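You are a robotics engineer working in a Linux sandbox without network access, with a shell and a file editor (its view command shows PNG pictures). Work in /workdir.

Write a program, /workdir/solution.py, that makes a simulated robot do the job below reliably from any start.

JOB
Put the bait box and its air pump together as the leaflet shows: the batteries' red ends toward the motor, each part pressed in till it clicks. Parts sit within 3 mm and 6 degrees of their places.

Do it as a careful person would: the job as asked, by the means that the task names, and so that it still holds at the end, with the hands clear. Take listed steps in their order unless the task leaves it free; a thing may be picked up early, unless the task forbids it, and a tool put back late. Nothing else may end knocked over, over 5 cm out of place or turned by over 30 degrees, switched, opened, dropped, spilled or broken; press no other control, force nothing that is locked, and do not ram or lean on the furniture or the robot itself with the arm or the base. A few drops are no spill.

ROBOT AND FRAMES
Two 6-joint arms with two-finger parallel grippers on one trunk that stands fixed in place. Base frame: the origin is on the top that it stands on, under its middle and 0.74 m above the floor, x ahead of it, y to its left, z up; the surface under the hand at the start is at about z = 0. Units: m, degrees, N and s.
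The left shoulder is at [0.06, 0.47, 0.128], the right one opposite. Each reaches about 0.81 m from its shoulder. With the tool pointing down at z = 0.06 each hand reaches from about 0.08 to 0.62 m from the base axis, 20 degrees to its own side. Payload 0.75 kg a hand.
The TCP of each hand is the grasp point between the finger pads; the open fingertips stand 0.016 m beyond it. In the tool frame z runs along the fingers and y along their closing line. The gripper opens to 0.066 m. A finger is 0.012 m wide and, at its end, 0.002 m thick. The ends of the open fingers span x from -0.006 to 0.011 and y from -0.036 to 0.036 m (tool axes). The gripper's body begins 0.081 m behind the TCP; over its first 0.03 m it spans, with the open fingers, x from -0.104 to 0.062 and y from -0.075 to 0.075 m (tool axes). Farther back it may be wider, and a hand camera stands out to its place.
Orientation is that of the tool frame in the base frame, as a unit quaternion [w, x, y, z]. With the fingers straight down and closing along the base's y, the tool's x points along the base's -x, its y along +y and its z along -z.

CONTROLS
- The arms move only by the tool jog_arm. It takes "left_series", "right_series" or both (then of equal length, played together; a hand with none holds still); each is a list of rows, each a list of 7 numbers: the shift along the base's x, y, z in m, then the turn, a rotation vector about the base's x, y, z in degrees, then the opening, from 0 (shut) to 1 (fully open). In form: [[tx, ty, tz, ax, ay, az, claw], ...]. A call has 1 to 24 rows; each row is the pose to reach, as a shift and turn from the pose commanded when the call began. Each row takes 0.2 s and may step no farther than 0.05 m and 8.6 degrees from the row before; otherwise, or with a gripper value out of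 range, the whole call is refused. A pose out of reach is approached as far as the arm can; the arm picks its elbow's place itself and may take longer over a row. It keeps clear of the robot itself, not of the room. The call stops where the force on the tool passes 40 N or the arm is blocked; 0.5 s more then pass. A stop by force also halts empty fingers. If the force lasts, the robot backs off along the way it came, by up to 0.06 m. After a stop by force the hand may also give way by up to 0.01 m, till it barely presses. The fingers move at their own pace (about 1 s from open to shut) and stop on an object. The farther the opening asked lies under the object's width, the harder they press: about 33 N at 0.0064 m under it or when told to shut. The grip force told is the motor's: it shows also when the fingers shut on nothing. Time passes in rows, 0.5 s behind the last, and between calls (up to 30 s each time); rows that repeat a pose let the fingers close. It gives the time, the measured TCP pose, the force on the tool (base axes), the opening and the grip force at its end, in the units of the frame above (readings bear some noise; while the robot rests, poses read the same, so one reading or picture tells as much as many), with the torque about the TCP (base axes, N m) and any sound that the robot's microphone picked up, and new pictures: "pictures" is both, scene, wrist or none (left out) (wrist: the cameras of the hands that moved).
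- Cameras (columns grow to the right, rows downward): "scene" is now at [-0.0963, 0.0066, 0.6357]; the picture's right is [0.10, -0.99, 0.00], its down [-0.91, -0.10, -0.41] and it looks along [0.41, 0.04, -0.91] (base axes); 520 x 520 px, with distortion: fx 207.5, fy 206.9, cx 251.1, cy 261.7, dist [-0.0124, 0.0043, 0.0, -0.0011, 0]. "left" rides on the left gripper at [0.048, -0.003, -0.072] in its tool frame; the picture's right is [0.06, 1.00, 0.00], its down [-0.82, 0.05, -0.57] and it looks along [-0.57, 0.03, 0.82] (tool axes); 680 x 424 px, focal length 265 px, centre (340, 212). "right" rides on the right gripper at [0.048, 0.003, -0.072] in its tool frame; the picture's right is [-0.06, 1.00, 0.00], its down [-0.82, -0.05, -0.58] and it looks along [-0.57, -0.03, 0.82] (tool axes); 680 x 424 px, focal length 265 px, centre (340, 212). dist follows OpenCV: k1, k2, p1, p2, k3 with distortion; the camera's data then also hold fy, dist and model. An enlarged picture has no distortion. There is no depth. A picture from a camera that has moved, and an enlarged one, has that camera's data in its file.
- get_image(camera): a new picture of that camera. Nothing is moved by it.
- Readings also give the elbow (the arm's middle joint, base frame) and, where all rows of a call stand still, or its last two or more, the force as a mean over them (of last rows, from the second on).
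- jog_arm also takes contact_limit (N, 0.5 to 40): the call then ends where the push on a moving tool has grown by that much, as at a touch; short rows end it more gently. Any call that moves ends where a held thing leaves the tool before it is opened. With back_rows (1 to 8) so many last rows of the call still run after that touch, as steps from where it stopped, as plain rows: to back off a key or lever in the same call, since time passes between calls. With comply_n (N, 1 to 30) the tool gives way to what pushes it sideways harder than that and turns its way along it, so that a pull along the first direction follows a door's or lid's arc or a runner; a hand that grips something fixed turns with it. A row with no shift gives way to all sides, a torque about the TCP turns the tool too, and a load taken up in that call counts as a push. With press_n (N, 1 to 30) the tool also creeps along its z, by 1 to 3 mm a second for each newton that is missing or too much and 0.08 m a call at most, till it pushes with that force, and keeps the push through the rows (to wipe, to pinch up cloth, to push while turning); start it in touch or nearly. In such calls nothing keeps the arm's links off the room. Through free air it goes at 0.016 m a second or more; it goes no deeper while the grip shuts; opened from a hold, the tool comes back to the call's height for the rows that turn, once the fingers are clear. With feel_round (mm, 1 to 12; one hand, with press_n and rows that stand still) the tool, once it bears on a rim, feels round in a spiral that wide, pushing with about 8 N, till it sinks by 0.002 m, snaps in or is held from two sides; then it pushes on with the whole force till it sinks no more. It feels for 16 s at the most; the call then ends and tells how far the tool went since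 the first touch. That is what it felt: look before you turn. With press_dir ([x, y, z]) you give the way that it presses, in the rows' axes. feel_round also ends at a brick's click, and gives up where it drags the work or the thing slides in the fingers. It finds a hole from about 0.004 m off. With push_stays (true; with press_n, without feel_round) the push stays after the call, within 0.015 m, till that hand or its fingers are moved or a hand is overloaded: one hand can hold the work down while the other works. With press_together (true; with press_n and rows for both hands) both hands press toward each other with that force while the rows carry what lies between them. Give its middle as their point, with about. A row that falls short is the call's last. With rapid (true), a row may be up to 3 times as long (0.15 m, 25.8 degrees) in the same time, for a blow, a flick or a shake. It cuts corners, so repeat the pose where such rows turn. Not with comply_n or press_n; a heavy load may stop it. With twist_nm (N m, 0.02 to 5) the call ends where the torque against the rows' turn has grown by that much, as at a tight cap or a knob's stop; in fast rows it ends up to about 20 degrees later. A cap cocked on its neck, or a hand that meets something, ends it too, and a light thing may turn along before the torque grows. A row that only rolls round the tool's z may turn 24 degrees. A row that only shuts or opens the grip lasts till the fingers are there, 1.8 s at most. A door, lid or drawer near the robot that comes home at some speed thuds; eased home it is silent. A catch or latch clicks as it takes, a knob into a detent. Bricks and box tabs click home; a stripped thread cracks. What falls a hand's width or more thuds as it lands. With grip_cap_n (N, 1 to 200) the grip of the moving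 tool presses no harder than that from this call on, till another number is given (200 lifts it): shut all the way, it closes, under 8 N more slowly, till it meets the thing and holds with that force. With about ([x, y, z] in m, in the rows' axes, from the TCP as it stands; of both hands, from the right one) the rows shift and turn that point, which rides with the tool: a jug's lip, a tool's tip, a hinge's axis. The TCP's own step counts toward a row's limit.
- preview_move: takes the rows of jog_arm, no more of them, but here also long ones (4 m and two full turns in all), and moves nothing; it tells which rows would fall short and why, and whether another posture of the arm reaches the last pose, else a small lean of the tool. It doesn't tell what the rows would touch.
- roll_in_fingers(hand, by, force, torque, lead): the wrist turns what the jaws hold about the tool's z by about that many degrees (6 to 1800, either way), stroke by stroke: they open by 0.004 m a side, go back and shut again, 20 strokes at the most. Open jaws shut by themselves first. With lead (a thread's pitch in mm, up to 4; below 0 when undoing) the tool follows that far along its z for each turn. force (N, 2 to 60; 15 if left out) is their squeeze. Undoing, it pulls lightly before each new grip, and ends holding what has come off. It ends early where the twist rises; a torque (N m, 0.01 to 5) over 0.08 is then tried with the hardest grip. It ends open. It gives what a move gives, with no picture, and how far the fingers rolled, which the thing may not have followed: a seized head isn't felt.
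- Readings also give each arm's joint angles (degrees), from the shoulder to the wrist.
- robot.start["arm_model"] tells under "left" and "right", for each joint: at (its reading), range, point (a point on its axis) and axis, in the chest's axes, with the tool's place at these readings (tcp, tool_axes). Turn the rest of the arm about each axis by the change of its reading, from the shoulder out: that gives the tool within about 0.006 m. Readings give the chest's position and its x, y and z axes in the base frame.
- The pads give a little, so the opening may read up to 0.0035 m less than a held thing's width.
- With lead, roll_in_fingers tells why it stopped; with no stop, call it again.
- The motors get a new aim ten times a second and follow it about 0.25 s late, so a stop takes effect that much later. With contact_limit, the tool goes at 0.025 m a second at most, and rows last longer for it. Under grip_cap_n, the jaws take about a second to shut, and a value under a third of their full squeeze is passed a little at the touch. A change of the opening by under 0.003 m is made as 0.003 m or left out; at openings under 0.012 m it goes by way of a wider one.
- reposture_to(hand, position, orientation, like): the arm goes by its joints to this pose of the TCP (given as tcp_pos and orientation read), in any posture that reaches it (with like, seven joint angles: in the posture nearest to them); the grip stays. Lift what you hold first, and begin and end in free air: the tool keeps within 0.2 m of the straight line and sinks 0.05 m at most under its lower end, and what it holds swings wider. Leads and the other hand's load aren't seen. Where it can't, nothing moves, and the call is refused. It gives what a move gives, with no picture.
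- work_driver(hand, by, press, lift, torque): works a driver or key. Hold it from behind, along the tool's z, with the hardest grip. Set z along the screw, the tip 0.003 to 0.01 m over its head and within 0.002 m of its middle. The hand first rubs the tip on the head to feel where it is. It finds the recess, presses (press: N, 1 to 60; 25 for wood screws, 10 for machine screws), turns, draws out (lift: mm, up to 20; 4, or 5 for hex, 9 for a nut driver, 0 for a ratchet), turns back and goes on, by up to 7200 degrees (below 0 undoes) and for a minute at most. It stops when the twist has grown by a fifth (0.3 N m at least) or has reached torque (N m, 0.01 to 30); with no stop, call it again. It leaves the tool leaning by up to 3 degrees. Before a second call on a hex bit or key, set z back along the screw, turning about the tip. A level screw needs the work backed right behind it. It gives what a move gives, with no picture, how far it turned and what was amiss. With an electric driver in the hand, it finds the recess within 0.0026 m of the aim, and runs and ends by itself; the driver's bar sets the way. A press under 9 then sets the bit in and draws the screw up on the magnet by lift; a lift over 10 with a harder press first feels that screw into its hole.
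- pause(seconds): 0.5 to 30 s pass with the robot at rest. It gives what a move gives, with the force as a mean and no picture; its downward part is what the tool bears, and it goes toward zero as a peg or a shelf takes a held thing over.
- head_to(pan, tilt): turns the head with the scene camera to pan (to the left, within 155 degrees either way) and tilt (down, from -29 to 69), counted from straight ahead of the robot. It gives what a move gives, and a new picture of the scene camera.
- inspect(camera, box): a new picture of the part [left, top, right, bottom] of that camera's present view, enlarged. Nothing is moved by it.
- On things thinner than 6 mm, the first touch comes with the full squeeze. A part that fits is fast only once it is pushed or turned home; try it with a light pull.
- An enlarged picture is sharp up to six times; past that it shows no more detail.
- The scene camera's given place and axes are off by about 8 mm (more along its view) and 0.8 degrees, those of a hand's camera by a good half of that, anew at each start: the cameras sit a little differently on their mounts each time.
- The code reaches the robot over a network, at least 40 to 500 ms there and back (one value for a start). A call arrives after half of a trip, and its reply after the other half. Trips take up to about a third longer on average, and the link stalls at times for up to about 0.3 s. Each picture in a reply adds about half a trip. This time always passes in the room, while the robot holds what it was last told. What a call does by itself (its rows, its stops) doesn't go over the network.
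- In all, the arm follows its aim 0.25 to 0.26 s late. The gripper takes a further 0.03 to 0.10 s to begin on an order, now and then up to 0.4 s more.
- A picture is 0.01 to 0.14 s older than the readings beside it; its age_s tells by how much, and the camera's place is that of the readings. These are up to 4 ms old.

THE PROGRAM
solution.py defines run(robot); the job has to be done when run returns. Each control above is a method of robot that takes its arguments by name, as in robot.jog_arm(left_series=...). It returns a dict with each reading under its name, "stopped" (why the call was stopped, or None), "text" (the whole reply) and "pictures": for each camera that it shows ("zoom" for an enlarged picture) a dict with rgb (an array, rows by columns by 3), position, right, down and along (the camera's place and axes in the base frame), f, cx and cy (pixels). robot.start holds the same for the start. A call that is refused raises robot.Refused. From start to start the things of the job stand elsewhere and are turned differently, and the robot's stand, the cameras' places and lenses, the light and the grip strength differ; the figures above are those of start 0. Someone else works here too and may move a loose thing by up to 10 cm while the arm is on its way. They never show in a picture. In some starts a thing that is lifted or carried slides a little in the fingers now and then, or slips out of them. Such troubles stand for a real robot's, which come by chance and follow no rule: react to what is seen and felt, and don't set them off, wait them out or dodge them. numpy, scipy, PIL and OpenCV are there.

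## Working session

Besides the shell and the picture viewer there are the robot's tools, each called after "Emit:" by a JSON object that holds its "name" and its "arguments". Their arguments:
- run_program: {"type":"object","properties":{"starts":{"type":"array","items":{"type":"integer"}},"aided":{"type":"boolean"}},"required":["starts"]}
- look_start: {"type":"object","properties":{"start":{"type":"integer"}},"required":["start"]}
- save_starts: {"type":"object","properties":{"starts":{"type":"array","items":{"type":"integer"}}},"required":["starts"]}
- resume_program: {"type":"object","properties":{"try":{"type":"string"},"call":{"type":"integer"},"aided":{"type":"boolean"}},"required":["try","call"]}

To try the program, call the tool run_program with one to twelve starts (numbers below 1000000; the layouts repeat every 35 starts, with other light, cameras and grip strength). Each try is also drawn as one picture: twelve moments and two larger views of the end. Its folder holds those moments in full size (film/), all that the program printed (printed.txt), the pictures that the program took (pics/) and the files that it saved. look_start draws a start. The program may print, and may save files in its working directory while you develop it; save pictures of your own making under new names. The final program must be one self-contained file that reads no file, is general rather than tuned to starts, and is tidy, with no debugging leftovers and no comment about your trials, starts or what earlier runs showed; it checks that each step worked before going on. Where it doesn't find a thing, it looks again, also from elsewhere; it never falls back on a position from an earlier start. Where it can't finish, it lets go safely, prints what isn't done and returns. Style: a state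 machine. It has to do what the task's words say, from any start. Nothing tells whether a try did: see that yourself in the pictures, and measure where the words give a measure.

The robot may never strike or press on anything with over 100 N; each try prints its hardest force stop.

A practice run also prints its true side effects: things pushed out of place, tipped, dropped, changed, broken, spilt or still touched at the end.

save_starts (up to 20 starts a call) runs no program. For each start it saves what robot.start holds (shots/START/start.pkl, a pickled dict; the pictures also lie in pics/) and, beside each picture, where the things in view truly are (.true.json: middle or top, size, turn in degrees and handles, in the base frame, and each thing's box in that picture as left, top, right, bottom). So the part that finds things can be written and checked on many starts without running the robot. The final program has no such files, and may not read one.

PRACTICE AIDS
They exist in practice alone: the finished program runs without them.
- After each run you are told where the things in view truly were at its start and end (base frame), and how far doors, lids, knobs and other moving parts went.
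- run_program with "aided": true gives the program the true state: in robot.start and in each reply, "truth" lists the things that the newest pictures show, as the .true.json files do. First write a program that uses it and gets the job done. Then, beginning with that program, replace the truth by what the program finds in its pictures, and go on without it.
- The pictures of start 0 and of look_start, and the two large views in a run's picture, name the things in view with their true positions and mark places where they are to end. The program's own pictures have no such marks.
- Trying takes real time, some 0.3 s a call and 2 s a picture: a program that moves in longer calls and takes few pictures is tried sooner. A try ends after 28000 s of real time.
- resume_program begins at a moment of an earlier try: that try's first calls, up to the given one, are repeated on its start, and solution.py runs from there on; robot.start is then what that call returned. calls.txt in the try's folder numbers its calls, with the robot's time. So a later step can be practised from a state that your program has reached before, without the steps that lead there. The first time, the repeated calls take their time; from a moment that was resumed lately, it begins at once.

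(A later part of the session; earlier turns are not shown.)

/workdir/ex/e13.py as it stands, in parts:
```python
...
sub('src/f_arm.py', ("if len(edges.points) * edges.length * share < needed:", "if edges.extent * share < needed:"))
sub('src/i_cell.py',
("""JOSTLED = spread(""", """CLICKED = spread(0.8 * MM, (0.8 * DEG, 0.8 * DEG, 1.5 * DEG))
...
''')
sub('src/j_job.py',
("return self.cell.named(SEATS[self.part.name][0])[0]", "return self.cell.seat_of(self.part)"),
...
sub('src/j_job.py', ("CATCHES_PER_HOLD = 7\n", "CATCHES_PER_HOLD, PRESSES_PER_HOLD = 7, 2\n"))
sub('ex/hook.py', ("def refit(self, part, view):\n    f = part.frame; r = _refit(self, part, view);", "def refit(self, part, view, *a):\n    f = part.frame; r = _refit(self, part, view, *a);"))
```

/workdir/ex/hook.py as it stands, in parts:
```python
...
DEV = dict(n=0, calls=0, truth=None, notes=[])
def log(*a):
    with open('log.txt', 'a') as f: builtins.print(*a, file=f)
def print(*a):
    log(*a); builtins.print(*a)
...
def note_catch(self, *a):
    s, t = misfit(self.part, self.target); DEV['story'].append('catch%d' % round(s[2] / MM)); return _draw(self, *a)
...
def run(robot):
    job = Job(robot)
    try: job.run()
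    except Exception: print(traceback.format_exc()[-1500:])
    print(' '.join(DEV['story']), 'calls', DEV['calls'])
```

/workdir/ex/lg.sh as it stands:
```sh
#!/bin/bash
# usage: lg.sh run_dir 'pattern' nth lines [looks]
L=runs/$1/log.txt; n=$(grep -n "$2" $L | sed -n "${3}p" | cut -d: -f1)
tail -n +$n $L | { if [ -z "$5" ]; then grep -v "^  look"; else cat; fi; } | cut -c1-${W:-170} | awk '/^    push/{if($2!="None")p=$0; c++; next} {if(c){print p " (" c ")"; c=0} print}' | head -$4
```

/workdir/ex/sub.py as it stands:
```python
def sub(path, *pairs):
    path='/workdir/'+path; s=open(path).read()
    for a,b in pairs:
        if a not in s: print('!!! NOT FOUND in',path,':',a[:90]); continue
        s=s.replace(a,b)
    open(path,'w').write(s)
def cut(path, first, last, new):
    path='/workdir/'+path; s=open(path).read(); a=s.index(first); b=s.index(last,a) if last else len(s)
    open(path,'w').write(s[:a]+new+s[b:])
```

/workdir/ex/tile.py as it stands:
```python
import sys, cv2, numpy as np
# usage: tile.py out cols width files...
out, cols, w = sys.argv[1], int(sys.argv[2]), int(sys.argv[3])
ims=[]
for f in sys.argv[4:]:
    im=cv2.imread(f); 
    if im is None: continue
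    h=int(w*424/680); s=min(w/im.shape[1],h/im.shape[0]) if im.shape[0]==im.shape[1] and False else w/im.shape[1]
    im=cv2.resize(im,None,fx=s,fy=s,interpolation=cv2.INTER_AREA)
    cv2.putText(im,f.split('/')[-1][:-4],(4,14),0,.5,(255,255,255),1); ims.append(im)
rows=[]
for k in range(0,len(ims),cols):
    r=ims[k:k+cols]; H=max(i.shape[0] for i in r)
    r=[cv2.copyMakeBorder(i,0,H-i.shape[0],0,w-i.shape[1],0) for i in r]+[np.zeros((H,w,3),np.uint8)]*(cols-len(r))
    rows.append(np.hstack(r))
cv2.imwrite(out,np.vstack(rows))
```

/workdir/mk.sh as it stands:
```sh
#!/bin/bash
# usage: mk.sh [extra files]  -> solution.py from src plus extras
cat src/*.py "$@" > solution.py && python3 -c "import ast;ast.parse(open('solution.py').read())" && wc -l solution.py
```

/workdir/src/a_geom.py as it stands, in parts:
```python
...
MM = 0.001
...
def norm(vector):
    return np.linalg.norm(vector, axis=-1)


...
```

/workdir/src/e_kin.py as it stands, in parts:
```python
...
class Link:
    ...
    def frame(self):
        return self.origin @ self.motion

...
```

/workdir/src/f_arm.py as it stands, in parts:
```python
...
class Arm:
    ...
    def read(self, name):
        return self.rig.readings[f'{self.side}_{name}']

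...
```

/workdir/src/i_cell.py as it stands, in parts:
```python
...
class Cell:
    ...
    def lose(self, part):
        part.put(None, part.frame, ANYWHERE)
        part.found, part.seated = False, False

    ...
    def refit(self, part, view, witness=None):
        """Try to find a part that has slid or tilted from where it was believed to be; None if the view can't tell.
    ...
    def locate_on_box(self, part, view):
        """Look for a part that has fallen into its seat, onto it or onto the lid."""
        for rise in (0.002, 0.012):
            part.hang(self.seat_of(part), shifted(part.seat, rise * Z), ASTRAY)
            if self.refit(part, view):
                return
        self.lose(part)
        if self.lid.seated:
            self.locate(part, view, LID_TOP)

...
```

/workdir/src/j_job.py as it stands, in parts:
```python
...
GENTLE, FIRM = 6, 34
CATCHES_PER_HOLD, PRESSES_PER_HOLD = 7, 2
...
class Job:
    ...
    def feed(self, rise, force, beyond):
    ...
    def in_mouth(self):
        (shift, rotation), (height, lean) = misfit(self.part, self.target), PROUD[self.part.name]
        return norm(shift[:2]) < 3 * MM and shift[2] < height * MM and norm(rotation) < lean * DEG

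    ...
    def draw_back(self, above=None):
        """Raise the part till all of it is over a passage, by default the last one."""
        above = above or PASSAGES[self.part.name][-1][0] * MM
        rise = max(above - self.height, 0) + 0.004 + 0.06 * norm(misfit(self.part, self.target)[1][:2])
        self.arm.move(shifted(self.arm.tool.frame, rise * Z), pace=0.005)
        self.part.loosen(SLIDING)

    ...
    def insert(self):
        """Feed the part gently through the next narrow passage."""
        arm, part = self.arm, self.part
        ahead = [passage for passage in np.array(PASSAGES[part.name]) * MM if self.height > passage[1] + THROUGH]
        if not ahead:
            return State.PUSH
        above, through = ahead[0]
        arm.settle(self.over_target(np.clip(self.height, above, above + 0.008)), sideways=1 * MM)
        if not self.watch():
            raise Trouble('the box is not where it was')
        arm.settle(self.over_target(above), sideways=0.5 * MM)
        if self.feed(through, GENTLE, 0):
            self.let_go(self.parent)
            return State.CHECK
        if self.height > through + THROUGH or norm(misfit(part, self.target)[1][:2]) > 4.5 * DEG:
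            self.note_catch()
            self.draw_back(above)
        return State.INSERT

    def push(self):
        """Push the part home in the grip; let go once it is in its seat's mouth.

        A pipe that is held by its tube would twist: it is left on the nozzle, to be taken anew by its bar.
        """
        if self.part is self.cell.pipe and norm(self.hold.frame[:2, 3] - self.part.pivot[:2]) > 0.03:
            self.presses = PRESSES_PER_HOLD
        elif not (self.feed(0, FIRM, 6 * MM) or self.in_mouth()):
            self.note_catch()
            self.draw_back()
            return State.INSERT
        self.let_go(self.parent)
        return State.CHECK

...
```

Emit:
{"name": "run_program", "arguments": {"starts": [39,48,36,38,40,43,45,47], "aided": true}}

```text
start 39: the program ran to its end; ended at 649 s after 576 calls; force stops 0; side effects: none; picture: runs/022_start39/film.png
truly, at the start (base frame, m): bait box middle [0.32, 0.063, 0.043], turned 24.0 degrees; bait box lid middle [0.245, 0.298, 0.019], turned -97.0 degrees; air pump middle [0.218, -0.19, 0.02], turned -35.0 degrees; battery middle [0.227, -0.341, 0.013], turned 131.0 degrees; battery middle [0.372, -0.098, 0.013], turned -106.0 degrees; battery cover middle [0.464, 0.266, 0.017], turned -169.0 degrees; air pipe middle [0.436, -0.302, 0.077], turned -93.0 degrees; hatch plug middle [0.598, 0.268, 0.015], turned -170.0 degrees; parts stand middle [0.403, -0.251, 0.025], turned -93.0 degrees; bait box leaflet middle [0.579, -0.015, 0.133], turned -90.0 degrees
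truly, at the end (base frame, m): bait box middle [0.191, 0.025, 0.043], turned 75.0 degrees; bait box lid middle [0.191, 0.025, 0.097], turned -105.0 degrees; air pump middle [0.227, 0.016, 0.12], turned -105.0 degrees; battery cover middle [0.233, 0.037, 0.119], turned 75.0 degrees; air pipe middle [0.179, -0.034, 0.094], turned -105.0 degrees; hatch plug middle [0.179, 0.082, 0.1], turned -132.0 degrees; parts stand middle [0.404, -0.251, 0.025], turned -92.0 degrees
All parts are clicked in.
| box(l1) set_down | lid(l1) | pump(r25) set_down | pump(r18) DROP41 recover search refit+ press | battery(r3) DROP54 recover search refit+ refit- | battery(l1) refit+ refit+ | battery(r3) | cover(l1) | pipe(r1) | plug(l15) DROP68 recover search refit- refit- | plug(l31) refit+ finish calls 576

start 48: the program ran to its end; ended at 839 s after 577 calls; force stops 0; side effects: none; picture: runs/022_start48/film.png
truly, at the start (base frame, m): bait box middle [0.193, 0.001, 0.043], turned 0.0 degrees; bait box lid middle [0.254, 0.228, 0.019], turned 74.0 degrees; air pump middle [0.152, -0.161, 0.02], turned -21.0 degrees; battery middle [0.257, -0.288, 0.013], turned -48.0 degrees; battery middle [0.338, 0.029, 0.013], turned 175.0 degrees; battery cover middle [0.445, -0.017, 0.017], turned 141.0 degrees; air pipe middle [0.455, -0.206, 0.077], turned -79.0 degrees; hatch plug middle [0.425, 0.12, 0.015], turned 111.0 degrees; parts stand middle [0.411, -0.163, 0.025], turned -79.0 degrees; bait box leaflet middle [0.649, 0.04, 0.133], turned -90.0 degrees
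truly, at the end (base frame, m): bait box middle [0.193, 0.0, 0.043], turned 1.0 degrees; bait box lid middle [0.193, 0.0, 0.097], turned -179.0 degrees; air pump middle [0.193, -0.038, 0.12], turned -179.0 degrees; battery cover middle [0.215, -0.037, 0.119], turned -179.0 degrees; air pipe middle [0.179, 0.024, 0.064], turned -66.0 degrees; hatch plug middle [0.425, 0.12, 0.015], turned 111.0 degrees; parts stand middle [0.413, -0.163, 0.025], turned -78.0 degrees
Not clicked in: pipe, plug. Last trouble: dropped on purpose.
| lid(l1) | pump(r25) set_down | pump(r17) press | battery(r1) refit- DROP33 recover search refit+ | battery(r5) refit+ refit+ | battery(r0) | cover(l7) DROP72 recover search refit+ press | pipe(r0) DROP98 recover search | pipe(r4) refit- search refit- refit- refit- refit- refit- refit- refit- refit- refit- refit- refit- refit- refit- refit- refit- refit- refit- refit- refit- refit- refit- refit- refit- refit- | pipe(l3) refit- refit- search refit- refit- refit- refit- refit- refit- refit- refit+ refit- refit- search refit- refit- refit- refit- refit+ refit- refit- search refit- refit- refit- refit- refit- refit- refit- refit- refit- refit- refit- refit- refit- refit- refit- refit- refit- refit- refit- refit- refit- refit- | pipe(l3) refit- refit- search refit- refit- refit- refit- refit- refit- refit- refit+ refit- refit- search refit- refit- refit- refit- refit+ refit- refit- search refit- refit- refit- refit- refit- refit- refit- refit- refit- refit- refit- refit- refit- refit- refit- refit- refit- refit- refit- refit- refit- refit- | pipe(l3) refit- refit- finish calls 577

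start 36: the program ran to its end; ended at 584 s after 472 calls; force stops 0; side effects: none; picture: runs/022_start36/film.png
truly, at the start (base frame, m): bait box middle [0.268, 0.05, 0.043], turned 169.0 degrees; bait box lid middle [0.135, 0.281, 0.019], turned 13.0 degrees; air pump middle [0.106, -0.173, 0.02], turned 136.0 degrees; battery middle [0.266, -0.082, 0.013], turned -34.0 degrees; battery middle [0.336, -0.116, 0.013], turned -77.0 degrees; battery cover middle [0.354, 0.352, 0.017], turned 32.0 degrees; air pipe middle [0.316, -0.303, 0.077], turned -75.0 degrees; hatch plug middle [0.093, -0.019, 0.015], turned 103.0 degrees; parts stand middle [0.269, -0.263, 0.025], turned -75.0 degrees
truly, at the end (base frame, m): bait box middle [0.27, 0.051, 0.043], turned 169.0 degrees; bait box lid middle [0.27, 0.051, 0.097], turned -11.0 degrees; air pump middle [0.277, 0.088, 0.12], turned -11.0 degrees; battery cover middle [0.255, 0.092, 0.119], turned -12.0 degrees; air pipe middle [0.335, 0.065, 0.084], turned -11.0 degrees; hatch plug middle [0.093, -0.019, 0.015], turned 103.0 degrees; parts stand middle [0.269, -0.264, 0.025], turned -75.0 degrees
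Not clicked in: pipe, plug. Last trouble: no hand can bring the pipe to its place.
| lid(l0) DROP38 recover search refit+ press | pump(l21) DROP14 recover search refit+ press | battery(r0) set_down | battery(l3) | battery(r17) refit+ refit- !the battery has moved! recover search | battery(r1) set_down | battery(l5) | cover(l0) | pipe(r11) refit+ DROP80 recover search refit- refit- refit- refit- refit- refit- refit- refit- refit- refit- refit- refit- refit- refit+ refit- refit- search refit- refit- refit- refit- refit- refit- refit- refit- refit- refit- refit- refit- refit- refit- refit- refit- refit- refit- refit- refit- finish calls 472

start 38: the program ran to its end; ended at 613 s after 501 calls; force stops 0; side effects: none; picture: runs/022_start38/film.png
truly, at the start (base frame, m): bait box middle [0.171, 0.145, 0.043], turned 15.0 degrees; bait box lid middle [0.316, 0.411, 0.019], turned 131.0 degrees; air pump middle [0.144, -0.232, 0.02], turned -109.0 degrees; battery middle [0.156, -0.02, 0.013], turned 73.0 degrees; battery middle [0.374, -0.072, 0.013], turned 9.0 degrees; battery cover middle [0.364, 0.203, 0.017], turned -25.0 degrees; air pipe middle [0.364, -0.225, 0.077], turned -71.0 degrees; hatch plug middle [0.282, -0.007, 0.015], turned 77.0 degrees; parts stand middle [0.314, -0.189, 0.025], turned -71.0 degrees; bait box leaflet middle [0.554, 0.0, 0.133], turned -91.0 degrees
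truly, at the end (base frame, m): bait box middle [0.15, 0.099, 0.043], turned 15.0 degrees; bait box lid middle [0.15, 0.099, 0.097], turned -165.0 degrees; air pump middle [0.16, 0.062, 0.12], turned -165.0 degrees; battery cover middle [0.181, 0.068, 0.119], turned 16.0 degrees; air pipe middle [0.095, 0.059, 0.084], turned -164.0 degrees; hatch plug middle [0.282, -0.007, 0.015], turned 77.0 degrees; parts stand middle [0.315, -0.189, 0.025], turned -71.0 degrees
Not clicked in: pipe, plug. Last trouble: dropped on purpose.
| box(l14) refit- refit- !the box has moved! recover search | box(l0) set_down | lid(l1) | pump(r17) | battery(r0) set_down refit- | battery(l5) !the left arm would fall short! recover set_down | battery(l1) refit- search | battery(l3) | cover(l1) DROP40 recover search refit+ press | pipe(r5) DROP83 recover search refit- refit- refit- refit- refit+ refit- refit- search refit- refit- refit+ refit- refit- search refit- refit- refit+ refit- refit- search refit- refit- refit+ refit- refit- search refit- refit- refit+ refit- refit- search refit- refit- refit+ refit- refit- search refit- refit- refit+ refit- refit- search refit- refit- refit+ refit- refit- finish calls 501

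start 40: the program ran to its end; ended at 1337 s after 859 calls; force stops 0; side effects: none; picture: runs/022_start40/film.png
truly, at the start (base frame, m): bait box middle [0.305, -0.04, 0.043], turned -4.0 degrees; bait box lid middle [0.137, 0.2, 0.019], turned -107.0 degrees; air pump middle [0.083, -0.161, 0.02], turned 29.0 degrees; battery middle [0.23, -0.219, 0.013], turned 111.0 degrees; battery middle [0.467, -0.093, 0.013], turned -175.0 degrees; battery cover middle [0.574, 0.293, 0.017], turned 36.0 degrees; air pipe middle [0.406, -0.307, 0.077], turned -107.0 degrees; hatch plug middle [0.34, 0.163, 0.015], turned -15.0 degrees; parts stand middle [0.386, -0.249, 0.025], turned -107.0 degrees; bait box leaflet middle [0.633, -0.066, 0.133], turned -94.0 degrees
truly, at the end (base frame, m): bait box middle [0.303, -0.04, 0.043], turned -5.0 degrees; bait box lid middle [0.303, -0.04, 0.097], turned 175.0 degrees; air pump middle [0.299, -0.078, 0.12], turned 175.0 degrees; battery cover middle [0.321, -0.08, 0.119], turned -5.0 degrees; air pipe middle [0.259, -0.059, 0.075], turned -156.0 degrees; hatch plug middle [0.34, 0.163, 0.015], turned -15.0 degrees; parts stand middle [0.387, -0.25, 0.025], turned -106.0 degrees
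Not clicked in: pipe, plug. Last trouble: the pipe is not found.
| lid(l2) | pump(r17) | battery(r0) DROP44 recover search refit+ press | battery(r23) set_down refit- refit- search | battery(r0) | cover(l5) set_down | cover(r4) DROP61 recover search refit+ | cover(r9) refit+ refit+ refit+ refit+ refit+ catch19 refit+ refit+ | pipe(r0) DROP74 recover search refit- refit- refit- refit- refit- refit- refit- refit- refit- refit- refit- refit- refit- refit- refit- refit- refit- refit- refit- refit- refit- refit- refit- refit- refit- refit- refit- refit- refit- refit- refit- refit- refit- refit- refit- refit- search refit- refit- refit- refit- refit- refit- refit- refit- refit- refit- refit- refit- refit- refit- refit- refit- refit- refit- refit- refit- refit- refit- refit- refit- refit- refit- refit- refit- refit- refit- refit- refit- refit- refit- refit- refit- search refit- refit- refit- refit- refit- refit- refit- refit- refit- refit- refit- refit- refit- refit- refit- refit- refit- refit- refit- refit- refit- refit- refit- refit- refit- refit- refit- refit- refit- refit- refit- refit- refit- refit- refit- refit- search refit- refit- refit- refit- refit- refit- refit- refit- refit- refit- refit- refit- refit- refit- refit- refit- refit- refit- refit- refit- refit- refit- refit- refit- refit- refit- refit- refit- refit- refit- refit- refit- refit- refit- refit- refit- search refit- refit- refit- refit- refit- refit- refit- refit- refit- refit- refit- refit- refit- refit- refit- refit- refit- refit- refit- refit- refit- refit- refit- refit- refit- refit- refit- refit- refit- refit- refit- refit- refit- refit- refit- refit- search refit- refit- refit- refit- refit- refit- refit- refit- refit- refit- refit- refit- refit- refit- refit- refit- refit- refit- refit- refit- refit-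 refit- refit- refit- refit- refit- refit- refit- refit- refit- refit- refit- refit- refit- refit- refit- search refit- refit- refit- refit- refit- refit- refit- refit- refit- refit- refit- refit- refit- refit- refit- refit- refit- refit- refit- refit- refit- refit- refit- refit- refit- refit- refit- refit- refit- refit- refit- refit- refit- refit- refit- refit- search refit- refit- refit- refit- refit- refit- refit- refit- refit- refit- refit- refit- refit- refit- refit- refit- refit- refit- refit- refit- refit- refit- refit- refit- refit- refit- refit- refit- refit- refit- refit- refit- refit- refit- refit- refit- finish calls 859

start 43: the program ran to its end; ended at 1070 s after 701 calls; force stops 0; side effects: none; picture: runs/022_start43/film.png
truly, at the start (base frame, m): bait box middle [0.217, -0.062, 0.043], turned 144.0 degrees; bait box lid middle [0.207, 0.217, 0.019], turned -23.0 degrees; air pump middle [0.211, -0.273, 0.02], turned 171.0 degrees; battery middle [0.498, -0.137, 0.013], turned -27.0 degrees; battery middle [0.439, -0.065, 0.013], turned -156.0 degrees; battery cover middle [0.521, 0.218, 0.017], turned 175.0 degrees; air pipe middle [0.444, -0.351, 0.077], turned -96.0 degrees; hatch plug middle [0.461, 0.09, 0.015], turned -83.0 degrees; parts stand middle [0.414, -0.297, 0.025], turned -96.0 degrees
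truly, at the end (base frame, m): bait box middle [0.217, -0.061, 0.043], turned 144.0 degrees; bait box lid middle [0.217, -0.061, 0.097], turned -37.0 degrees; air pump middle [0.239, -0.03, 0.12], turned -37.0 degrees; battery middle [0.244, -0.033, 0.116], turned -36.0 degrees; battery cover middle [0.521, 0.218, 0.017], turned 175.0 degrees; air pipe middle [0.444, -0.351, 0.077], turned -96.0 degrees; hatch plug middle [0.461, 0.09, 0.015], turned -83.0 degrees; parts stand middle [0.414, -0.297, 0.025], turned -96.0 degrees
ble: the battery is not found.
| lid(l9) | pump(r24) set_down | pump(l23) DROP40 recover search refit+ press | battery(r3) DROP25 recover search refit- refit- refit- refit- refit- refit- refit- refit- refit- refit- refit- refit- refit- refit- refit- refit- refit- refit- refit- refit- refit- refit- refit- refit- refit- refit- refit- refit- refit- refit- refit- refit- refit- refit- refit- refit- | battery(r1) search refit- refit- refit- refit- refit- refit- refit- refit- refit- refit- refit- refit- refit- refit- refit- refit- refit- refit- refit- refit- refit- refit- refit- refit- refit- refit- refit- refit- refit- refit- refit- refit- refit- refit- refit- refit- search refit- refit- refit- refit- refit- refit- refit- refit- refit- refit- refit- refit- refit- refit- refit- refit- refit- refit- refit- refit- refit- refit- refit- refit- refit- refit- refit- refit- refit- refit- refit- refit- refit- refit- refit- refit- search refit- refit- refit- refit- refit- refit- refit- refit- refit- refit- refit- refit- refit- refit- refit- refit- refit- refit- refit- refit- refit- refit- refit- refit- refit- refit- refit- refit- refit- refit- refit- refit- refit- refit- refit- refit- search refit- refit- refit- refit- refit- refit- refit- refit- refit- refit-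 refit- refit- refit- refit- refit- refit- refit- refit- refit- refit- refit- refit- refit- refit- refit- refit- refit- refit- refit- refit- refit- refit- refit- refit- refit- refit- search refit- refit- refit- refit- refit- refit- refit- refit- refit- refit- refit- refit- refit- refit- refit- refit- refit- refit- refit- refit- refit- refit- refit- refit- refit- refit- refit- refit- refit- refit- refit- refit- refit- refit- refit- refit- search refit- refit- refit- refit- refit- refit- refit- refit- refit- refit- refit- refit- refit- refit- refit- refit- refit- refit- refit- refit- refit- refit- refit- refit- refit- refit- refit- refit- refit- refit- refit- refit- refit- refit- refit- refit- search refit- refit- refit- refit- refit- refit- refit- refit- refit- refit- refit- refit- refit- refit- refit- refit- refit- refit- refit- refit- refit- refit- refit- refit- refit- refit- refit- refit- refit- refit- refit- refit- refit- refit- refit- refit- search refit- refit- refit- refit- refit- refit- refit- refit- refit- refit- refit- refit- refit- refit- refit- refit- refit- refit- refit- refit- refit- refit- refit- refit- refit- refit- refit- refit- refit- refit- refit- refit- refit- refit- refit- refit- finish calls 701

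start 45: the program ran to its end; ended at 800 s after 563 calls; force stops 0; side effects: none; picture: runs/022_start45/film.png
truly, at the start (base frame, m): bait box middle [0.175, -0.002, 0.043], turned -86.0 degrees; bait box lid middle [0.396, 0.105, 0.019], turned 78.0 degrees; air pump middle [0.123, -0.225, 0.02], turned 54.0 degrees; battery middle [0.374, -0.325, 0.013], turned -98.0 degrees; battery middle [0.404, -0.242, 0.013], turned 159.0 degrees; battery cover middle [0.513, 0.267, 0.017], turned 175.0 degrees; air pipe middle [0.468, -0.168, 0.077], turned -80.0 degrees; hatch plug middle [0.4, 0.404, 0.015], turned 164.0 degrees; parts stand middle [0.424, -0.125, 0.025], turned -80.0 degrees
truly, at the end (base frame, m): bait box middle [0.184, 0.007, 0.043], turned -85.0 degrees; bait box lid middle [0.184, 0.007, 0.097], turned -85.0 degrees; air pump middle [0.222, 0.011, 0.12], turned -84.0 degrees; battery cover middle [0.219, 0.032, 0.119], turned 96.0 degrees; air pipe middle [0.194, -0.053, 0.094], turned -84.0 degrees; hatch plug middle [0.153, 0.056, 0.1], turned 170.0 degrees; parts stand middle [0.425, -0.125, 0.025], turned -79.0 degrees
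All parts are clicked in.
| lid(l0) | pump(r19) !the right arm stopped in row 8 (right hand): the held thing left the t! recover search | pump(r0) DROP24 recover search refit+ press | battery(r1) DROP36 recover search refit+ press | battery(r1) refit+ refit+ refit+ | battery(r7) | cover(l0) DROP56 recover search refit+ | cover(l0) refit+ refit+ refit+ refit+ | pipe(r6) | plug(l30) finish calls 563

start 47: the program ran to its end; ended at 834 s after 533 calls; force stops 0; side effects: none; picture: runs/022_start47/film.png
truly, at the start (base frame, m): bait box middle [0.222, 0.022, 0.043], turned -7.0 degrees; bait box lid middle [0.176, 0.257, 0.019], turned 66.0 degrees; air pump middle [0.22, -0.244, 0.02], turned 85.0 degrees; battery middle [0.39, -0.122, 0.013], turned 171.0 degrees; battery middle [0.251, -0.107, 0.013], turned 32.0 degrees; battery cover middle [0.411, 0.128, 0.017], turned -152.0 degrees; air pipe middle [0.449, -0.294, 0.077], turned -71.0 degrees; hatch plug middle [0.43, -0.041, 0.015], turned 75.0 degrees; parts stand middle [0.399, -0.258, 0.025], turned -71.0 degrees; bait box leaflet middle [0.649, 0.04, 0.133], turned -90.0 degrees
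truly, at the end (base frame, m): bait box middle [0.198, 0.026, 0.043], turned 15.0 degrees; bait box lid middle [0.198, 0.026, 0.097], turned -165.0 degrees; air pump middle [0.208, -0.01, 0.12], turned -165.0 degrees; battery cover middle [0.229, -0.005, 0.119], turned 16.0 degrees; air pipe middle [0.14, 0.006, 0.094], turned -165.0 degrees; hatch plug middle [0.241, 0.065, 0.1], turned 90.0 degrees; parts stand middle [0.4, -0.258, 0.025], turned -70.0 degrees
All parts are clicked in.
| box(l0) set_down | lid(l1) DROP17 recover search refit+ press | pump(r17) DROP27 recover search refit+ press | battery(r0) | battery(r14) set_down refit+ | battery(r2) | cover(l0) catch19 | pipe(r1) DROP88 recover search refit+ press | plug(r2) finish calls 533
```

```bash
cd /workdir && for s in 38 36; do sed -n '/== INSERT pipe/,$p' runs/022_start$s/log.txt | grep -v "push\|settle" | cut -c1-220 | head -36; echo; done
```

```text
(no output)
```

```bash
cd /workdir && for s in 38 36; do tac runs/022_start$s/log.txt | sed '/FORCED DROP/q' | tac | grep -v "push\|settle\|TRUTH" | cut -c1-200 | head -44; echo; done
```

```text
  FORCED DROP at 84.0
== RECOVER pipe right call 440 t 503 
== SEARCH pipe right call 442 t 506 
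  locate pipe False 0.9s
  look 150 right: 
  refit pipe False [0. 0. 0. 0. 0. 0.]
  look 151 right: 
  refit pipe False [0. 0. 0. 0. 0. 0.]
  look 152 right: 
  locate pipe False 0.4s
  look 153 right: 
  look 154 scene: box 0.79/180 d1.6,0.0 x0; lid 0.93/800 d0.1,0.0 x0; pump 0.85/224 d0.1,0.0 x0; cove 1.00/296 d0.6,0.1 x0; plug 0.98/188 d0.8,0.0 x0
  look 155 scene: box 1.00/108 d0.9,0.0 x0; lid 0.89/472 d0.6,0.0 x0; cove 1.00/156 d0.3,0.1 x0
  look 156 scene: 
  locate pipe False 3.2s
  look 157 scene: 
  refit pipe False [0. 0. 0. 0. 0. 0.]
  look 158 scene: 
  refit pipe False [0. 0. 0. 0. 0. 0.]
  look 159 scene: 
  locate pipe False 2.3s
  look 160 scene: 
  locate pipe False 1.6s
  look 161 scene: 
  refit pipe True [ 11.1   2.3  -2.5  -1.7 -14.1  17.8]
  look 162 scene: pipe 0.76/104 d5.0,2.2 x0
== CHECK pipe right call 448 t 515 
  look 163 scene: box 0.75/177 d1.9,0.0 x0; lid 0.99/804 d0.2,0.0 x0; pump 0.99/211 d1.0,0.0 x0; cove 0.93/272 d0.3,0.0 x0; plug 0.96/169 d1.3,0.0 x0; NO-pipe 0.47/100 d6.8,3.1 x0
  look 164 right: 
  refit pipe False [0. 0. 0. 0. 0. 0.]
  look 165 scene: 
  look 166 scene: box 0.81/192 d1.8,0.0 x0; lid 0.99/801 d0.3,0.0 x0; pump 0.99/211 d0.9,0.0 x0; cove 0.93/275 d0.1,0.1 x0; plug 0.96/169 d1.2,0.0 x0; NO-pipe 0.47/100 d7.1,3.2 x0
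  look 167 right: 
  refit pipe False [0. 0. 0. 0. 0. 0.]
  look 168 scene: 
  checked False False [  6.  -10.    2.2] [ 5.4 13.2 17.8]
== SEARCH pipe right call 452 t 515 
  look 169 scene: box 0.77/176 d1.5,0.0 x0; lid 0.93/800 d0.1,0.0 x0; pump 0.87/232 d0.2,0.0 x0; cove 1.00/296 d0.0,0.0 x0; plug 0.98/188 d0.8,0.0 x0
  look 170 scene: box 1.00/108 d1.0,0.0 x0; lid 0.88/480 d0.4,0.0 x0; cove 1.00/156 d0.1,0.0 x0
  look 171 scene: 
  locate pipe False 4.4s
  look 172 scene: 
  refit pipe False [0. 0. 0. 0. 0. 0.]
  look 173 scene: 

  FORCED DROP at 80.0
== RECOVER pipe right call 420 t 472 
== SEARCH pipe right call 422 t 474 
  locate pipe False 0.2s
  look 133 right: 
  refit pipe False [0. 0. 0. 0. 0. 0.]
  look 134 right: 
  refit pipe False [0. 0. 0. 0. 0. 0.]
  look 135 right: 
  locate pipe False 0.1s
  look 136 right: 
  look 137 scene: box 0.91/236 d0.8,0.0 x0; lid 0.86/596 d0.7,0.1 x0; pump 0.84/108 d0.3,0.0 x0; cove 1.00/384 d2.2,0.1 x0; plug 1.00/176 d2.3,0.0 x1
  look 138 scene: box 1.00/108 d0.9,0.0 x0; lid 1.00/96 d0.1,0.0 x0; pump 1.00/44 d0.2,0.0 x0; cove 1.00/216 d0.8,0.1 x0
  look 139 scene: 
  locate pipe False 1.4s
  look 140 scene: 
  refit pipe False [0. 0. 0. 0. 0. 0.]
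  look 141 scene: 
  refit pipe False [0. 0. 0. 0. 0. 0.]
  look 142 scene: 
  locate pipe False 0.7s
  look 143 scene: 
  locate pipe False 0.5s
  look 144 scene: 
  refit pipe False [0. 0. 0. 0. 0. 0.]
  look 145 scene: 
  refit pipe False [0. 0. 0. 0. 0. 0.]
  look 146 scene: 
  locate pipe False 0.4s
  look 147 scene: 
  locate pipe False 0.4s
  look 148 scene: 
  refit pipe False [0. 0. 0. 0. 0. 0.]
  look 149 scene: 
  refit pipe False [0. 0. 0. 0. 0. 0.]
  look 150 scene: 
  locate pipe False 0.5s
  look 151 scene: 
  look 152 left: box 0.98/188 d1.9,0.2 x1; lid 0.80/252 d0.7,0.1 x1; pump 0.96/100 d1.1,0.0 x0; cove 0.95/152 d1.2,0.2 x2; plug 0.90/216 d1.7,0.1 x1
  locate pipe False 1.6s
  look 153 left: 
  refit pipe False [0. 0. 0. 0. 0. 0.]
  look 154 left: 
  refit pipe False [0. 0. 0. 0. 0. 0.]
```

```bash
cd /workdir && ls runs/022_start38/film | head -20; cat > ex/ends.py <<'EOF'
# the two large end views of some runs, side by side
import sys,cv2,numpy as np,glob
rows=[]
for r in sys.argv[1:]:
    im=cv2.imread(f'/workdir/runs/{r}/film.png'); print(im.shape); rows.append(im)
EOF
python3 ex/ends.py 022_start38; ls runs/022_start43/pics | tail -3; ls runs/022_start43/*.jpg | tail -1;  tac runs/022_start43/log.txt | sed '/FORCED DROP/q' | tac | grep -n "TRUTH\|heard\|look.*scene: box" | head -4 | cut -c1-420
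```

```text
00_0s.png
01_27s.png
02_66s.png
03_93s.png
04_120s.png
05_150s.png
06_200s.png
07_247s.png
08_308s.png
09_385s.png
10_502s.png
11_613s.png
(1000, 1280, 3)
752_right.png
755_right.json
755_right.png
runs/022_start43/o882.jpg
12:  look 72 scene: box 0.83/228 d0.7,0.1 x1; lid 0.98/804 d0.9,0.2 x15; pump 0.77/704 d2.0,0.2 x10; cove 1.00/384 d0.7,0.0 x0; plug 1.00/236 d0.7,0.0 x0; batt 0.81/152 d0.1,0.0 x0
165:  TRUTH bait box [216 -60  43] y144 t0; bait box lid [216 -60  97] y-36 t0; air pump [239 -29 120] y-36 t0; battery [ 498 -137   13] y-27 t0; battery [170   6  21] y62 t15; battery cover [521 218  17] y175 t0; air pipe [ 444 -351   77] y-96 t3; hatch plug [461  90  15] y-83 t0
179:  look 164 scene: box 0.97/292 d0.3,0.1 x1; lid 1.00/768 d0.6,0.1 x6; pump 0.89/697 d1.9,0.1 x7; batt 0.94/42 d0.3,0.2 x0
184:  look 166 scene: box 0.94/280 d0.3,0.1 x1; lid 0.99/663 d0.4,0.1 x4; pump 0.90/524 d2.4,0.0 x6; batt 0.60/38 d0.1,0.1 x0
```

```bash
cd /workdir && python3 ex/tile.py v/a.png 3 480 runs/022_start38/o166.jpg runs/022_start36/o137.jpg runs/022_start43/o072.jpg runs/022_start40/film/11_*.png runs/022_start48/film/11_*.png runs/022_start43/film/11_*.png runs/022_start36/o152.jpg runs/022_start38/o150.jpg runs/022_start36/o133.jpg
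```

```text
(no output)
```

View /workdir/v/a.png

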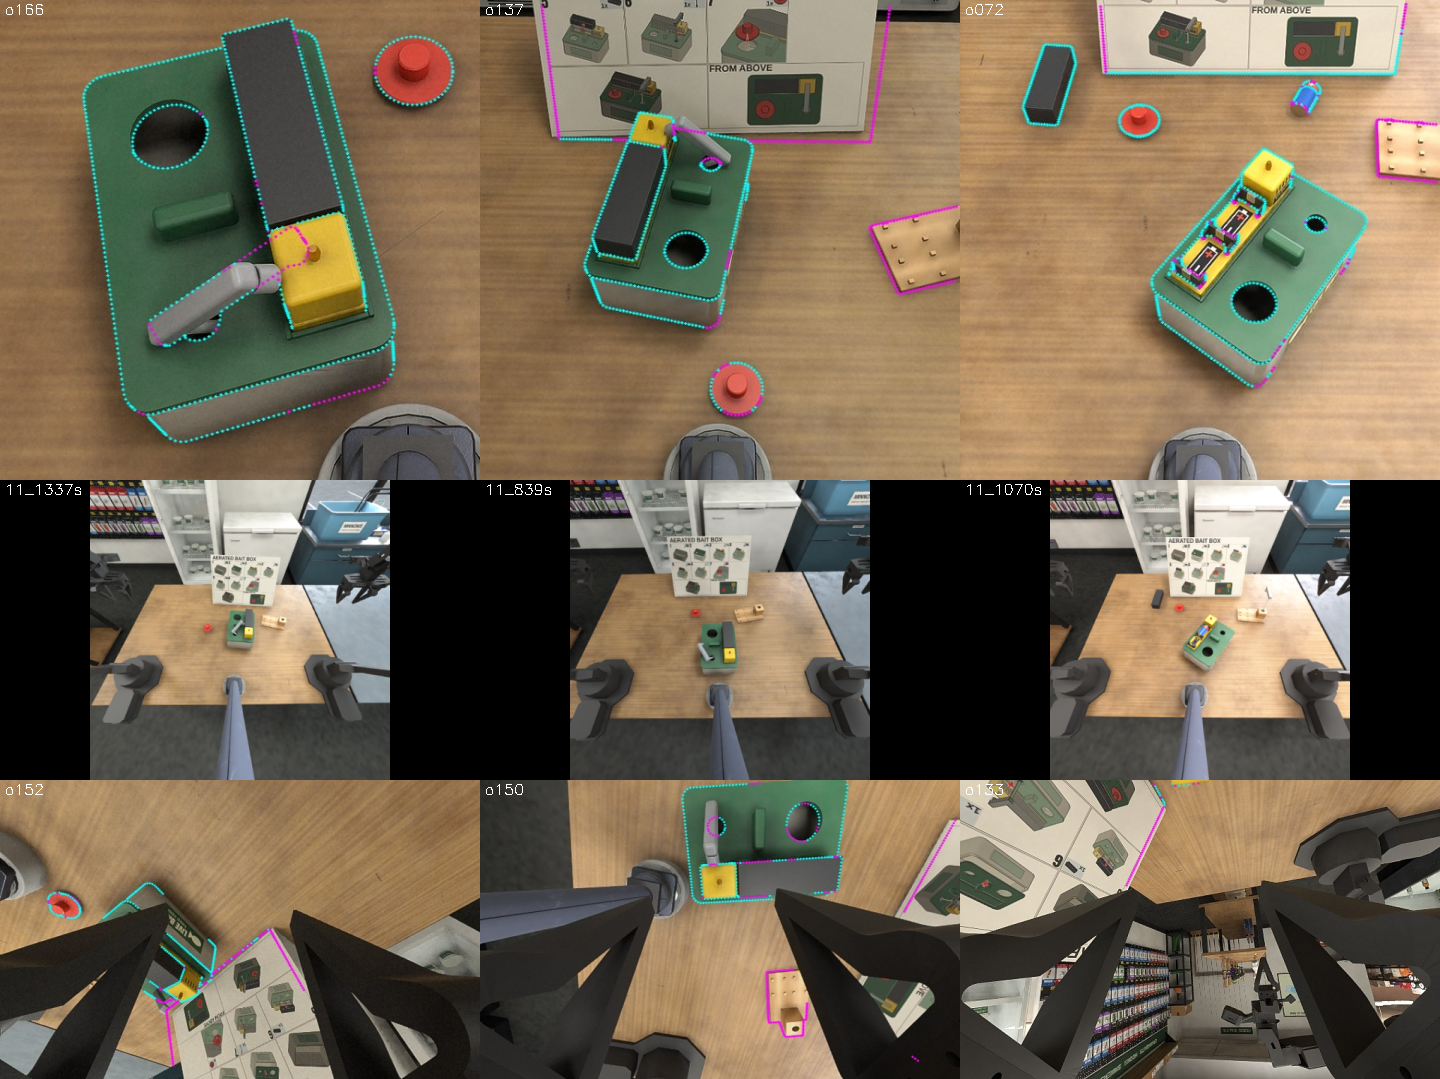

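```bash
cd /workdir && python3 - <<'EOF'
import glob,re
n=0; takes=0
for f in sorted(glob.glob('runs/0*/log.txt')):
    L=open(f).read().split('\n'); st=None; t0=None
    takes+=sum(l.startswith('== CARRY') for l in L)
    for i,l in enumerate(L):
        if l.startswith('== '): st=l
        if 'TROUBLE' in l and ('held thing left' in l or 'not seen in the hand' in l):
            print(f[5:-8],st[:46],'|',re.sub(r'the (left|right) arm stopped|\(.*','',l)[9:60])
print(takes)
EOF
```

```text
016_start1 == TAKE box left call 21 t 42 dodge  |  the box is not seen in the hand
016_start1 == CARRY box left call 51 t 74 dodge  |  the box is not seen in the hand
016_start1 == CARRY box left call 56 t 78 dodge  |  the box is not seen in the hand
016_start1 == CARRY box left call 61 t 81 dodge  |  the box is not seen in the hand
016_start1 == CARRY box left call 66 t 84 dodge  |  the box is not seen in the hand
016_start1 == CARRY box left call 71 t 88 dodge  |  the box is not seen in the hand
016_start1 == CARRY box left call 76 t 91 dodge  |  the box is not seen in the hand
016_start1 == CARRY box left call 81 t 94 dodge  |  the box is not seen in the hand
016_start1 == CARRY box left call 86 t 98 dodge  |  the box is not seen in the hand
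016_start1 == CARRY box left call 91 t 101 dodge  |  the box is not seen in the hand
016_start1 == CARRY box left call 96 t 105 dodge  |  the box is not seen in the hand
016_start4 == TAKE lid left call 50 t 87 dodge  |   in row 5 
016_start4 == TAKE battery right call 323 t 458 dodge  |   in row 5 
017_start1 == CARRY battery right call 221 t 296 dodge  |   in row 1 
017_start12 == TAKE pump right call 101 t 167 dodge  |   in row 5 
017_start5 == SEARCH pipe right call 472 t 546 dodge  |   in row 6 
017_start9 == TAKE pump right call 107 t 180 dodge  |   in row 5 
017_start9 == TAKE battery right call 283 t 438 dodge  |   in row 5 
018_start17 == TAKE lid left call 26 t 37  |   in row 5 
018_start17 == CARRY pump right call 106 t 135  |   in row 6 
018_start17 == TAKE battery right call 289 t 344  |   in row 5 
018_start17 == CARRY battery right call 318 t 371  |   in row 5 
018_start17 == CARRY pipe right call 557 t 611  |   in row 5 
019_start17 == TAKE lid left call 26 t 36  |   in row 5 
019_start24 == TAKE box left call 26 t 43  |   in row 5 
019_start3 == TAKE box left call 26 t 45  |   in row 5 
019_start3 == TAKE box left call 45 t 76  |   in row 5 
019_start3 == TAKE battery left call 308 t 403  |   in row 5 
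020_start41 == TAKE lid left call 27 t 44  |   in row 5 
020_start48 == TAKE pipe left call 693 t 816  |   in row 9 
021_start41 == TAKE lid left call 27 t 44  |   in row 5 
021_start41 == TAKE battery left call 217 t 268  |   in row 5 
022_start45 == CARRY pump right call 99 t 160  |   in row 8 
615
```

```bash
cd /workdir && W=220 ex/lg.sh 022_start45 'FORCED DROP' 3 75 1 | grep -v "TRUTH\|push\|^  look [0-9]* [a-z]*: $"
```

```text
  FORCED DROP at 56.0
== RECOVER cover left call 366 t 538 
== SEARCH cover left call 368 t 542 
  locate cover False 0.2s
  refit cover True [ -0.5   1.2   7.7 -11.7  -0.8   0. ]
  look 117 left: cove 1.00/235 d0.9,0.5 x0
== CHECK cover left call 369 t 542 
  look 118 scene: box 0.96/174 d0.5,0.0 x0; lid 1.00/696 d0.2,0.1 x0; pump 0.99/197 d0.2,0.0 x0; cove 0.97/278 d0.4,1.4 x1
  look 119 left: lid 0.93/408 d1.0,0.3 x2; pump 1.00/114 d0.4,0.0 x0; cove 1.00/239 d0.1,0.2 x0
  checked False False [-6.3 -0.3  9.4] [  0.4 -10.4   0.2]
== CHOOSE cover left call 371 t 542 
== TAKE cover left call 371 t 542 
  hold 0 from [219  33 111]/[ -7  -9 -84] to [220  31 102]/[  0   0 -84] seat
  look 120 scene: lid 1.00/272 d0.2,0.0 x0; pump 1.00/110 d0.9,0.0 x0; cove 0.98/263 d0.7,0.3 x0
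  look 121 left: lid 0.95/319 d0.4,0.2 x0; pump 0.96/96 d0.7,0.0 x0; cove 1.00/238 d0.5,0.3 x0
  look 122 scene: lid 1.00/264 d0.2,0.0 x0; pump 1.00/102 d0.7,0.0 x0; cove 0.96/241 d0.5,0.1 x0
  look 123 left: lid 0.97/219 d0.4,0.1 x0; pump 1.00/67 d0.7,0.0 x0; cove 0.97/237 d0.2,0.2 x0
  settle 1 [ 0.   3.9 15.4 -0.1 -0.3  0. ] -> [-0.1  0.  -0.8 -0.   0.2  0.1]
  settle 2 [-0.7  3.5 18.9 -0.   0.2  0.1] -> [-0.3  0.1 -1.   0.1  0.   0.1]
== INSERT cover left call 384 t 561 
  settle 2 [-0.6  6.7 -2.9 -9.8 -1.3  0.4] -> [-0.4 -0.7  1.2  0.1 -0.2  0.3]
  look 124 scene: box 0.97/177 d0.7,0.0 x0; lid 0.95/699 d0.2,0.0 x0; pump 0.67/331 d0.4,0.1 x0; NO-batt 0.57/71 d1.0,0.0 x0; NO-batt 0.44/62 d0.5,0.0 x0
  look 125 left: NO-lid 0.51/183 d0.5,0.1 x0; NO-pump 0.00/0 d0.0,0.0 x0; NO-batt 0.00/0 d0.0,0.0 x0; NO-batt 0.00/0 d0.0,0.0 x0
  refit cover True [-0.4  0.2  0.2  0.2 -1.1 -0.3]
  look 126 scene: cove 0.97/264 d0.1,0.2 x0
  misfit [ 0.4 -0.7 39.1] [-0.1  0.2 -0.1] in hand [-1.3 -0.1 -1.5  0.2  0.3  0.1] w 0.0389
  settle 7 [-1.  -0.6  1.1  0.2  0.1 -0.1] -> [-0.8 -1.4  0.2 -0.  -0.1  0.1]
  look 127 scene: cove 0.98/190 d1.1,1.5 x1; box 0.99/181 d0.5,0.1 x0; lid 0.95/705 d0.4,0.1 x0; pump 0.64/316 d0.4,0.1 x0; NO-batt 0.53/55 d0.4,0.0 x0; NO-batt 0.43/62 d0.5,0.0 x0
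  look 128 left: NO-lid 0.54/184 d0.4,0.1 x0; NO-pump 0.00/0 d0.0,0.0 x0; NO-batt 0.00/0 d0.0,0.0 x0; NO-batt 0.00/0 d0.0,0.0 x0
  refit cover True [ 0.1  0.2  0.3  0.4 -2.   0.2]
  look 129 scene: cove 0.97/264 d0.0,0.2 x0
  misfit [-0.4  0.7 27.3] [ 0.3 -0.   0.1] in hand [-1.5  0.  -1.2  0.1  0.2  0. ] w 0.0389
== INSERT cover left call 402 t 580 
  settle 0 [ 0.5  0.4  0.  -0.  -0.3  0.1] -> [ 0.5  0.4  0.  -0.  -0.3  0.1]
  look 130 scene: cove 1.00/196 d0.7,1.9 x2; box 0.97/177 d0.4,0.0 x0; lid 0.95/699 d0.4,0.0 x0; pump 0.61/318 d0.8,0.0 x0; NO-batt 0.49/52 d0.5,0.0 x0; NO-batt 0.38/57 d0.6,0.0 x0
  look 131 left: NO-lid 0.55/186 d0.5,0.2 x0; NO-pump 0.00/0 d0.0,0.0 x0; NO-batt 0.00/0 d0.0,0.0 x0; NO-batt 0.00/0 d0.0,0.0 x0
  refit cover True [-0.   0.4 -0.1  0.6 -1.6  0.2]
  look 132 scene: cove 0.97/279 d0.1,0.3 x0
  misfit [-0.6  0.5 27. ] [0.2 0.  0.2] in hand [-1.5  0.1 -1.1  0.2  0.2  0.1] w 0.0389
  settle 1 [ 0.2  0.6  3.   0.  -0.2  0.2] -> [-0.4  0.2 -0.  -0.1 -0.   0.1]
  look 133 scene: cove 1.00/196 d0.5,2.0 x2; box 0.97/177 d0.2,0.0 x0; lid 0.94/696 d0.5,0.0 x0; NO-pump 0.51/227 d0.7,0.1 x0; NO-batt 0.00/0 d0.0,0.0 x0; NO-batt 0.00/0 d0.0,0.0 x0
  look 134 left: NO-lid 0.58/184 d0.5,0.1 x1; NO-pump 0.13/78 d0.4,0.1 x0; NO-batt 0.00/0 d0.0,0.0 x0; NO-batt 0.00/0 d0.0,0.0 x0
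  refit cover True [ 0.4 -0.   0.7  0.4 -1.6  0.2]
  look 135 scene: cove 0.98/230 d0.0,0.1 x0
  misfit [-0.5  0.7 11.3] [0.1 0.1 0. ] in hand [-1.8 -0.  -1.3  0.1  0.2  0.1] w 0.0389
== INSERT cover left call 414 t 595 
== PUSH cover left call 414 t 595 
  call 426 t612 {} stopped: None {'heard': 'snap'} F [-1.2, 1.8, 14.5] w 0.0389
== CHECK cover left call 430 t 618 
  look 136 scene: cove 1.00/196 d0.7,1.5 x1; box 1.00/179 d0.6,0.1 x0; lid 0.99/696 d0.4,0.0 x0; pump 0.98/128 d0.0,0.0 x0; cove 0.99/311 d0.4,0.4 x0
  look 137 left: lid 0.97/436 d0.8,0.2 x1; pump 0.97/115 d0.4,0.0 x0; cove 0.99/249 d0.4,0.2 x0
  checked True True [-0.  -0.1 -0.2] [ 0.3 -0.   0.1]
== CHOOSE cover left call 432 t 618 
== TAKE pipe right call 432 t 618 
  hold 6 from [ 432 -176    9]/[ -2   2 -80] to [163 -57  23]/[  0   0 -84] seat
  look 138 scene: pipe 0.97/180 d2.6,0.2 x1
  look 139 right: box 1.00/120 d0.3,0.0 x0; pipe 0.98/176 d1.0,0.2 x1
  look 140 scene: pipe 0.96/177 d2.6,0.1 x0
  look 141 right: pipe 0.91/164 d1.1,0.3 x1
  settle 1 [-6.9 -1.2 14.3  0.2 -0.3 -0.2] -> [-0.9 -1.1 -1.6  0.   0.6 -0.1]
  settle 1 [-9.9 -2.7 16.2  0.   0.6 -0.1] -> [ 0.1  0.4  0.8 -0.2 -0.5  0.4]
  look 142 scene: pipe 0.84/209 d5.8,1.9 x0
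  look 143 right: pipe 0.71/80 d1.1,0.3 x0
== CARRY pipe right call 449 t 649 
  look 144 right: lid 1.00/200 d0.4,0.1 x0; cove 0.98/216 d0.4,0.1 x0; pipe 0.84/104 d1.4,0.4 x0
  look 145 scene: box 0.93/167 d0.2,0.0 x0; lid 0.99/550 d0.6,0.0 x0; cove 1.00/375 d1.3,0.2 x0
  misfit [-1.6  0.8 98.9] [ 1.  -0.6  0. ] in hand [ 0.   0.8 -0.  -1.1  0.2 -0.2] w 0.0129
```

```bash
cd /workdir && python3 - <<'EOF'
import sys; sys.path.insert(0,'ex')
from sub import *
sub('src/i_cell.py',("""            if self.refit(part, view):
                return
        self.lose(part)
""","""            if self.refit(part, view):
                part.found = True
                return
        self.lose(part)
"""))
cut('src/j_job.py',"        if self.part is self.cell.pipe and norm(self.hold.frame[:2, 3]","            self.note_catch()\n            self.draw_back()\n",
"""        if self.part is self.cell.pipe and norm(self.hold.frame[:2, 3] - self.part.pivot[:2]) > 0.03:
            self.feed(1.5 * MM, GENTLE, 0)
            self.presses = PRESSES_PER_HOLD
        else:
            self.feed(0, FIRM, 6 * MM)
        if not self.in_mouth():
""")
sub('ex/hook.py',("print(' '.join(DEV['story']), 'calls'","print(' '.join(k + ('' if n < 2 else 'x%d' % n) for k, n in ((k, len(list(g))) for k, g in itertools.groupby(DEV['story'])))[-900:], 'calls'"))
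EOF
sed -n '/def push/,/def check/p' src/j_job.py; ./mk.sh ex/hook.py
```

```text
    def push(self):
        """Push the part home in the grip; let go once it is in its seat's mouth.

        A pipe that is held by its tube would twist: it is left on the nozzle, to be taken anew by its bar.
        """
        if self.part is self.cell.pipe and norm(self.hold.frame[:2, 3] - self.part.pivot[:2]) > 0.03:
            self.feed(1.5 * MM, GENTLE, 0)
            self.presses = PRESSES_PER_HOLD
        else:
            self.feed(0, FIRM, 6 * MM)
        if not self.in_mouth():
            self.note_catch()
            self.draw_back()
            return State.INSERT
        self.let_go(self.parent)
        return State.CHECK

    def check(self):
2192 solution.py
```

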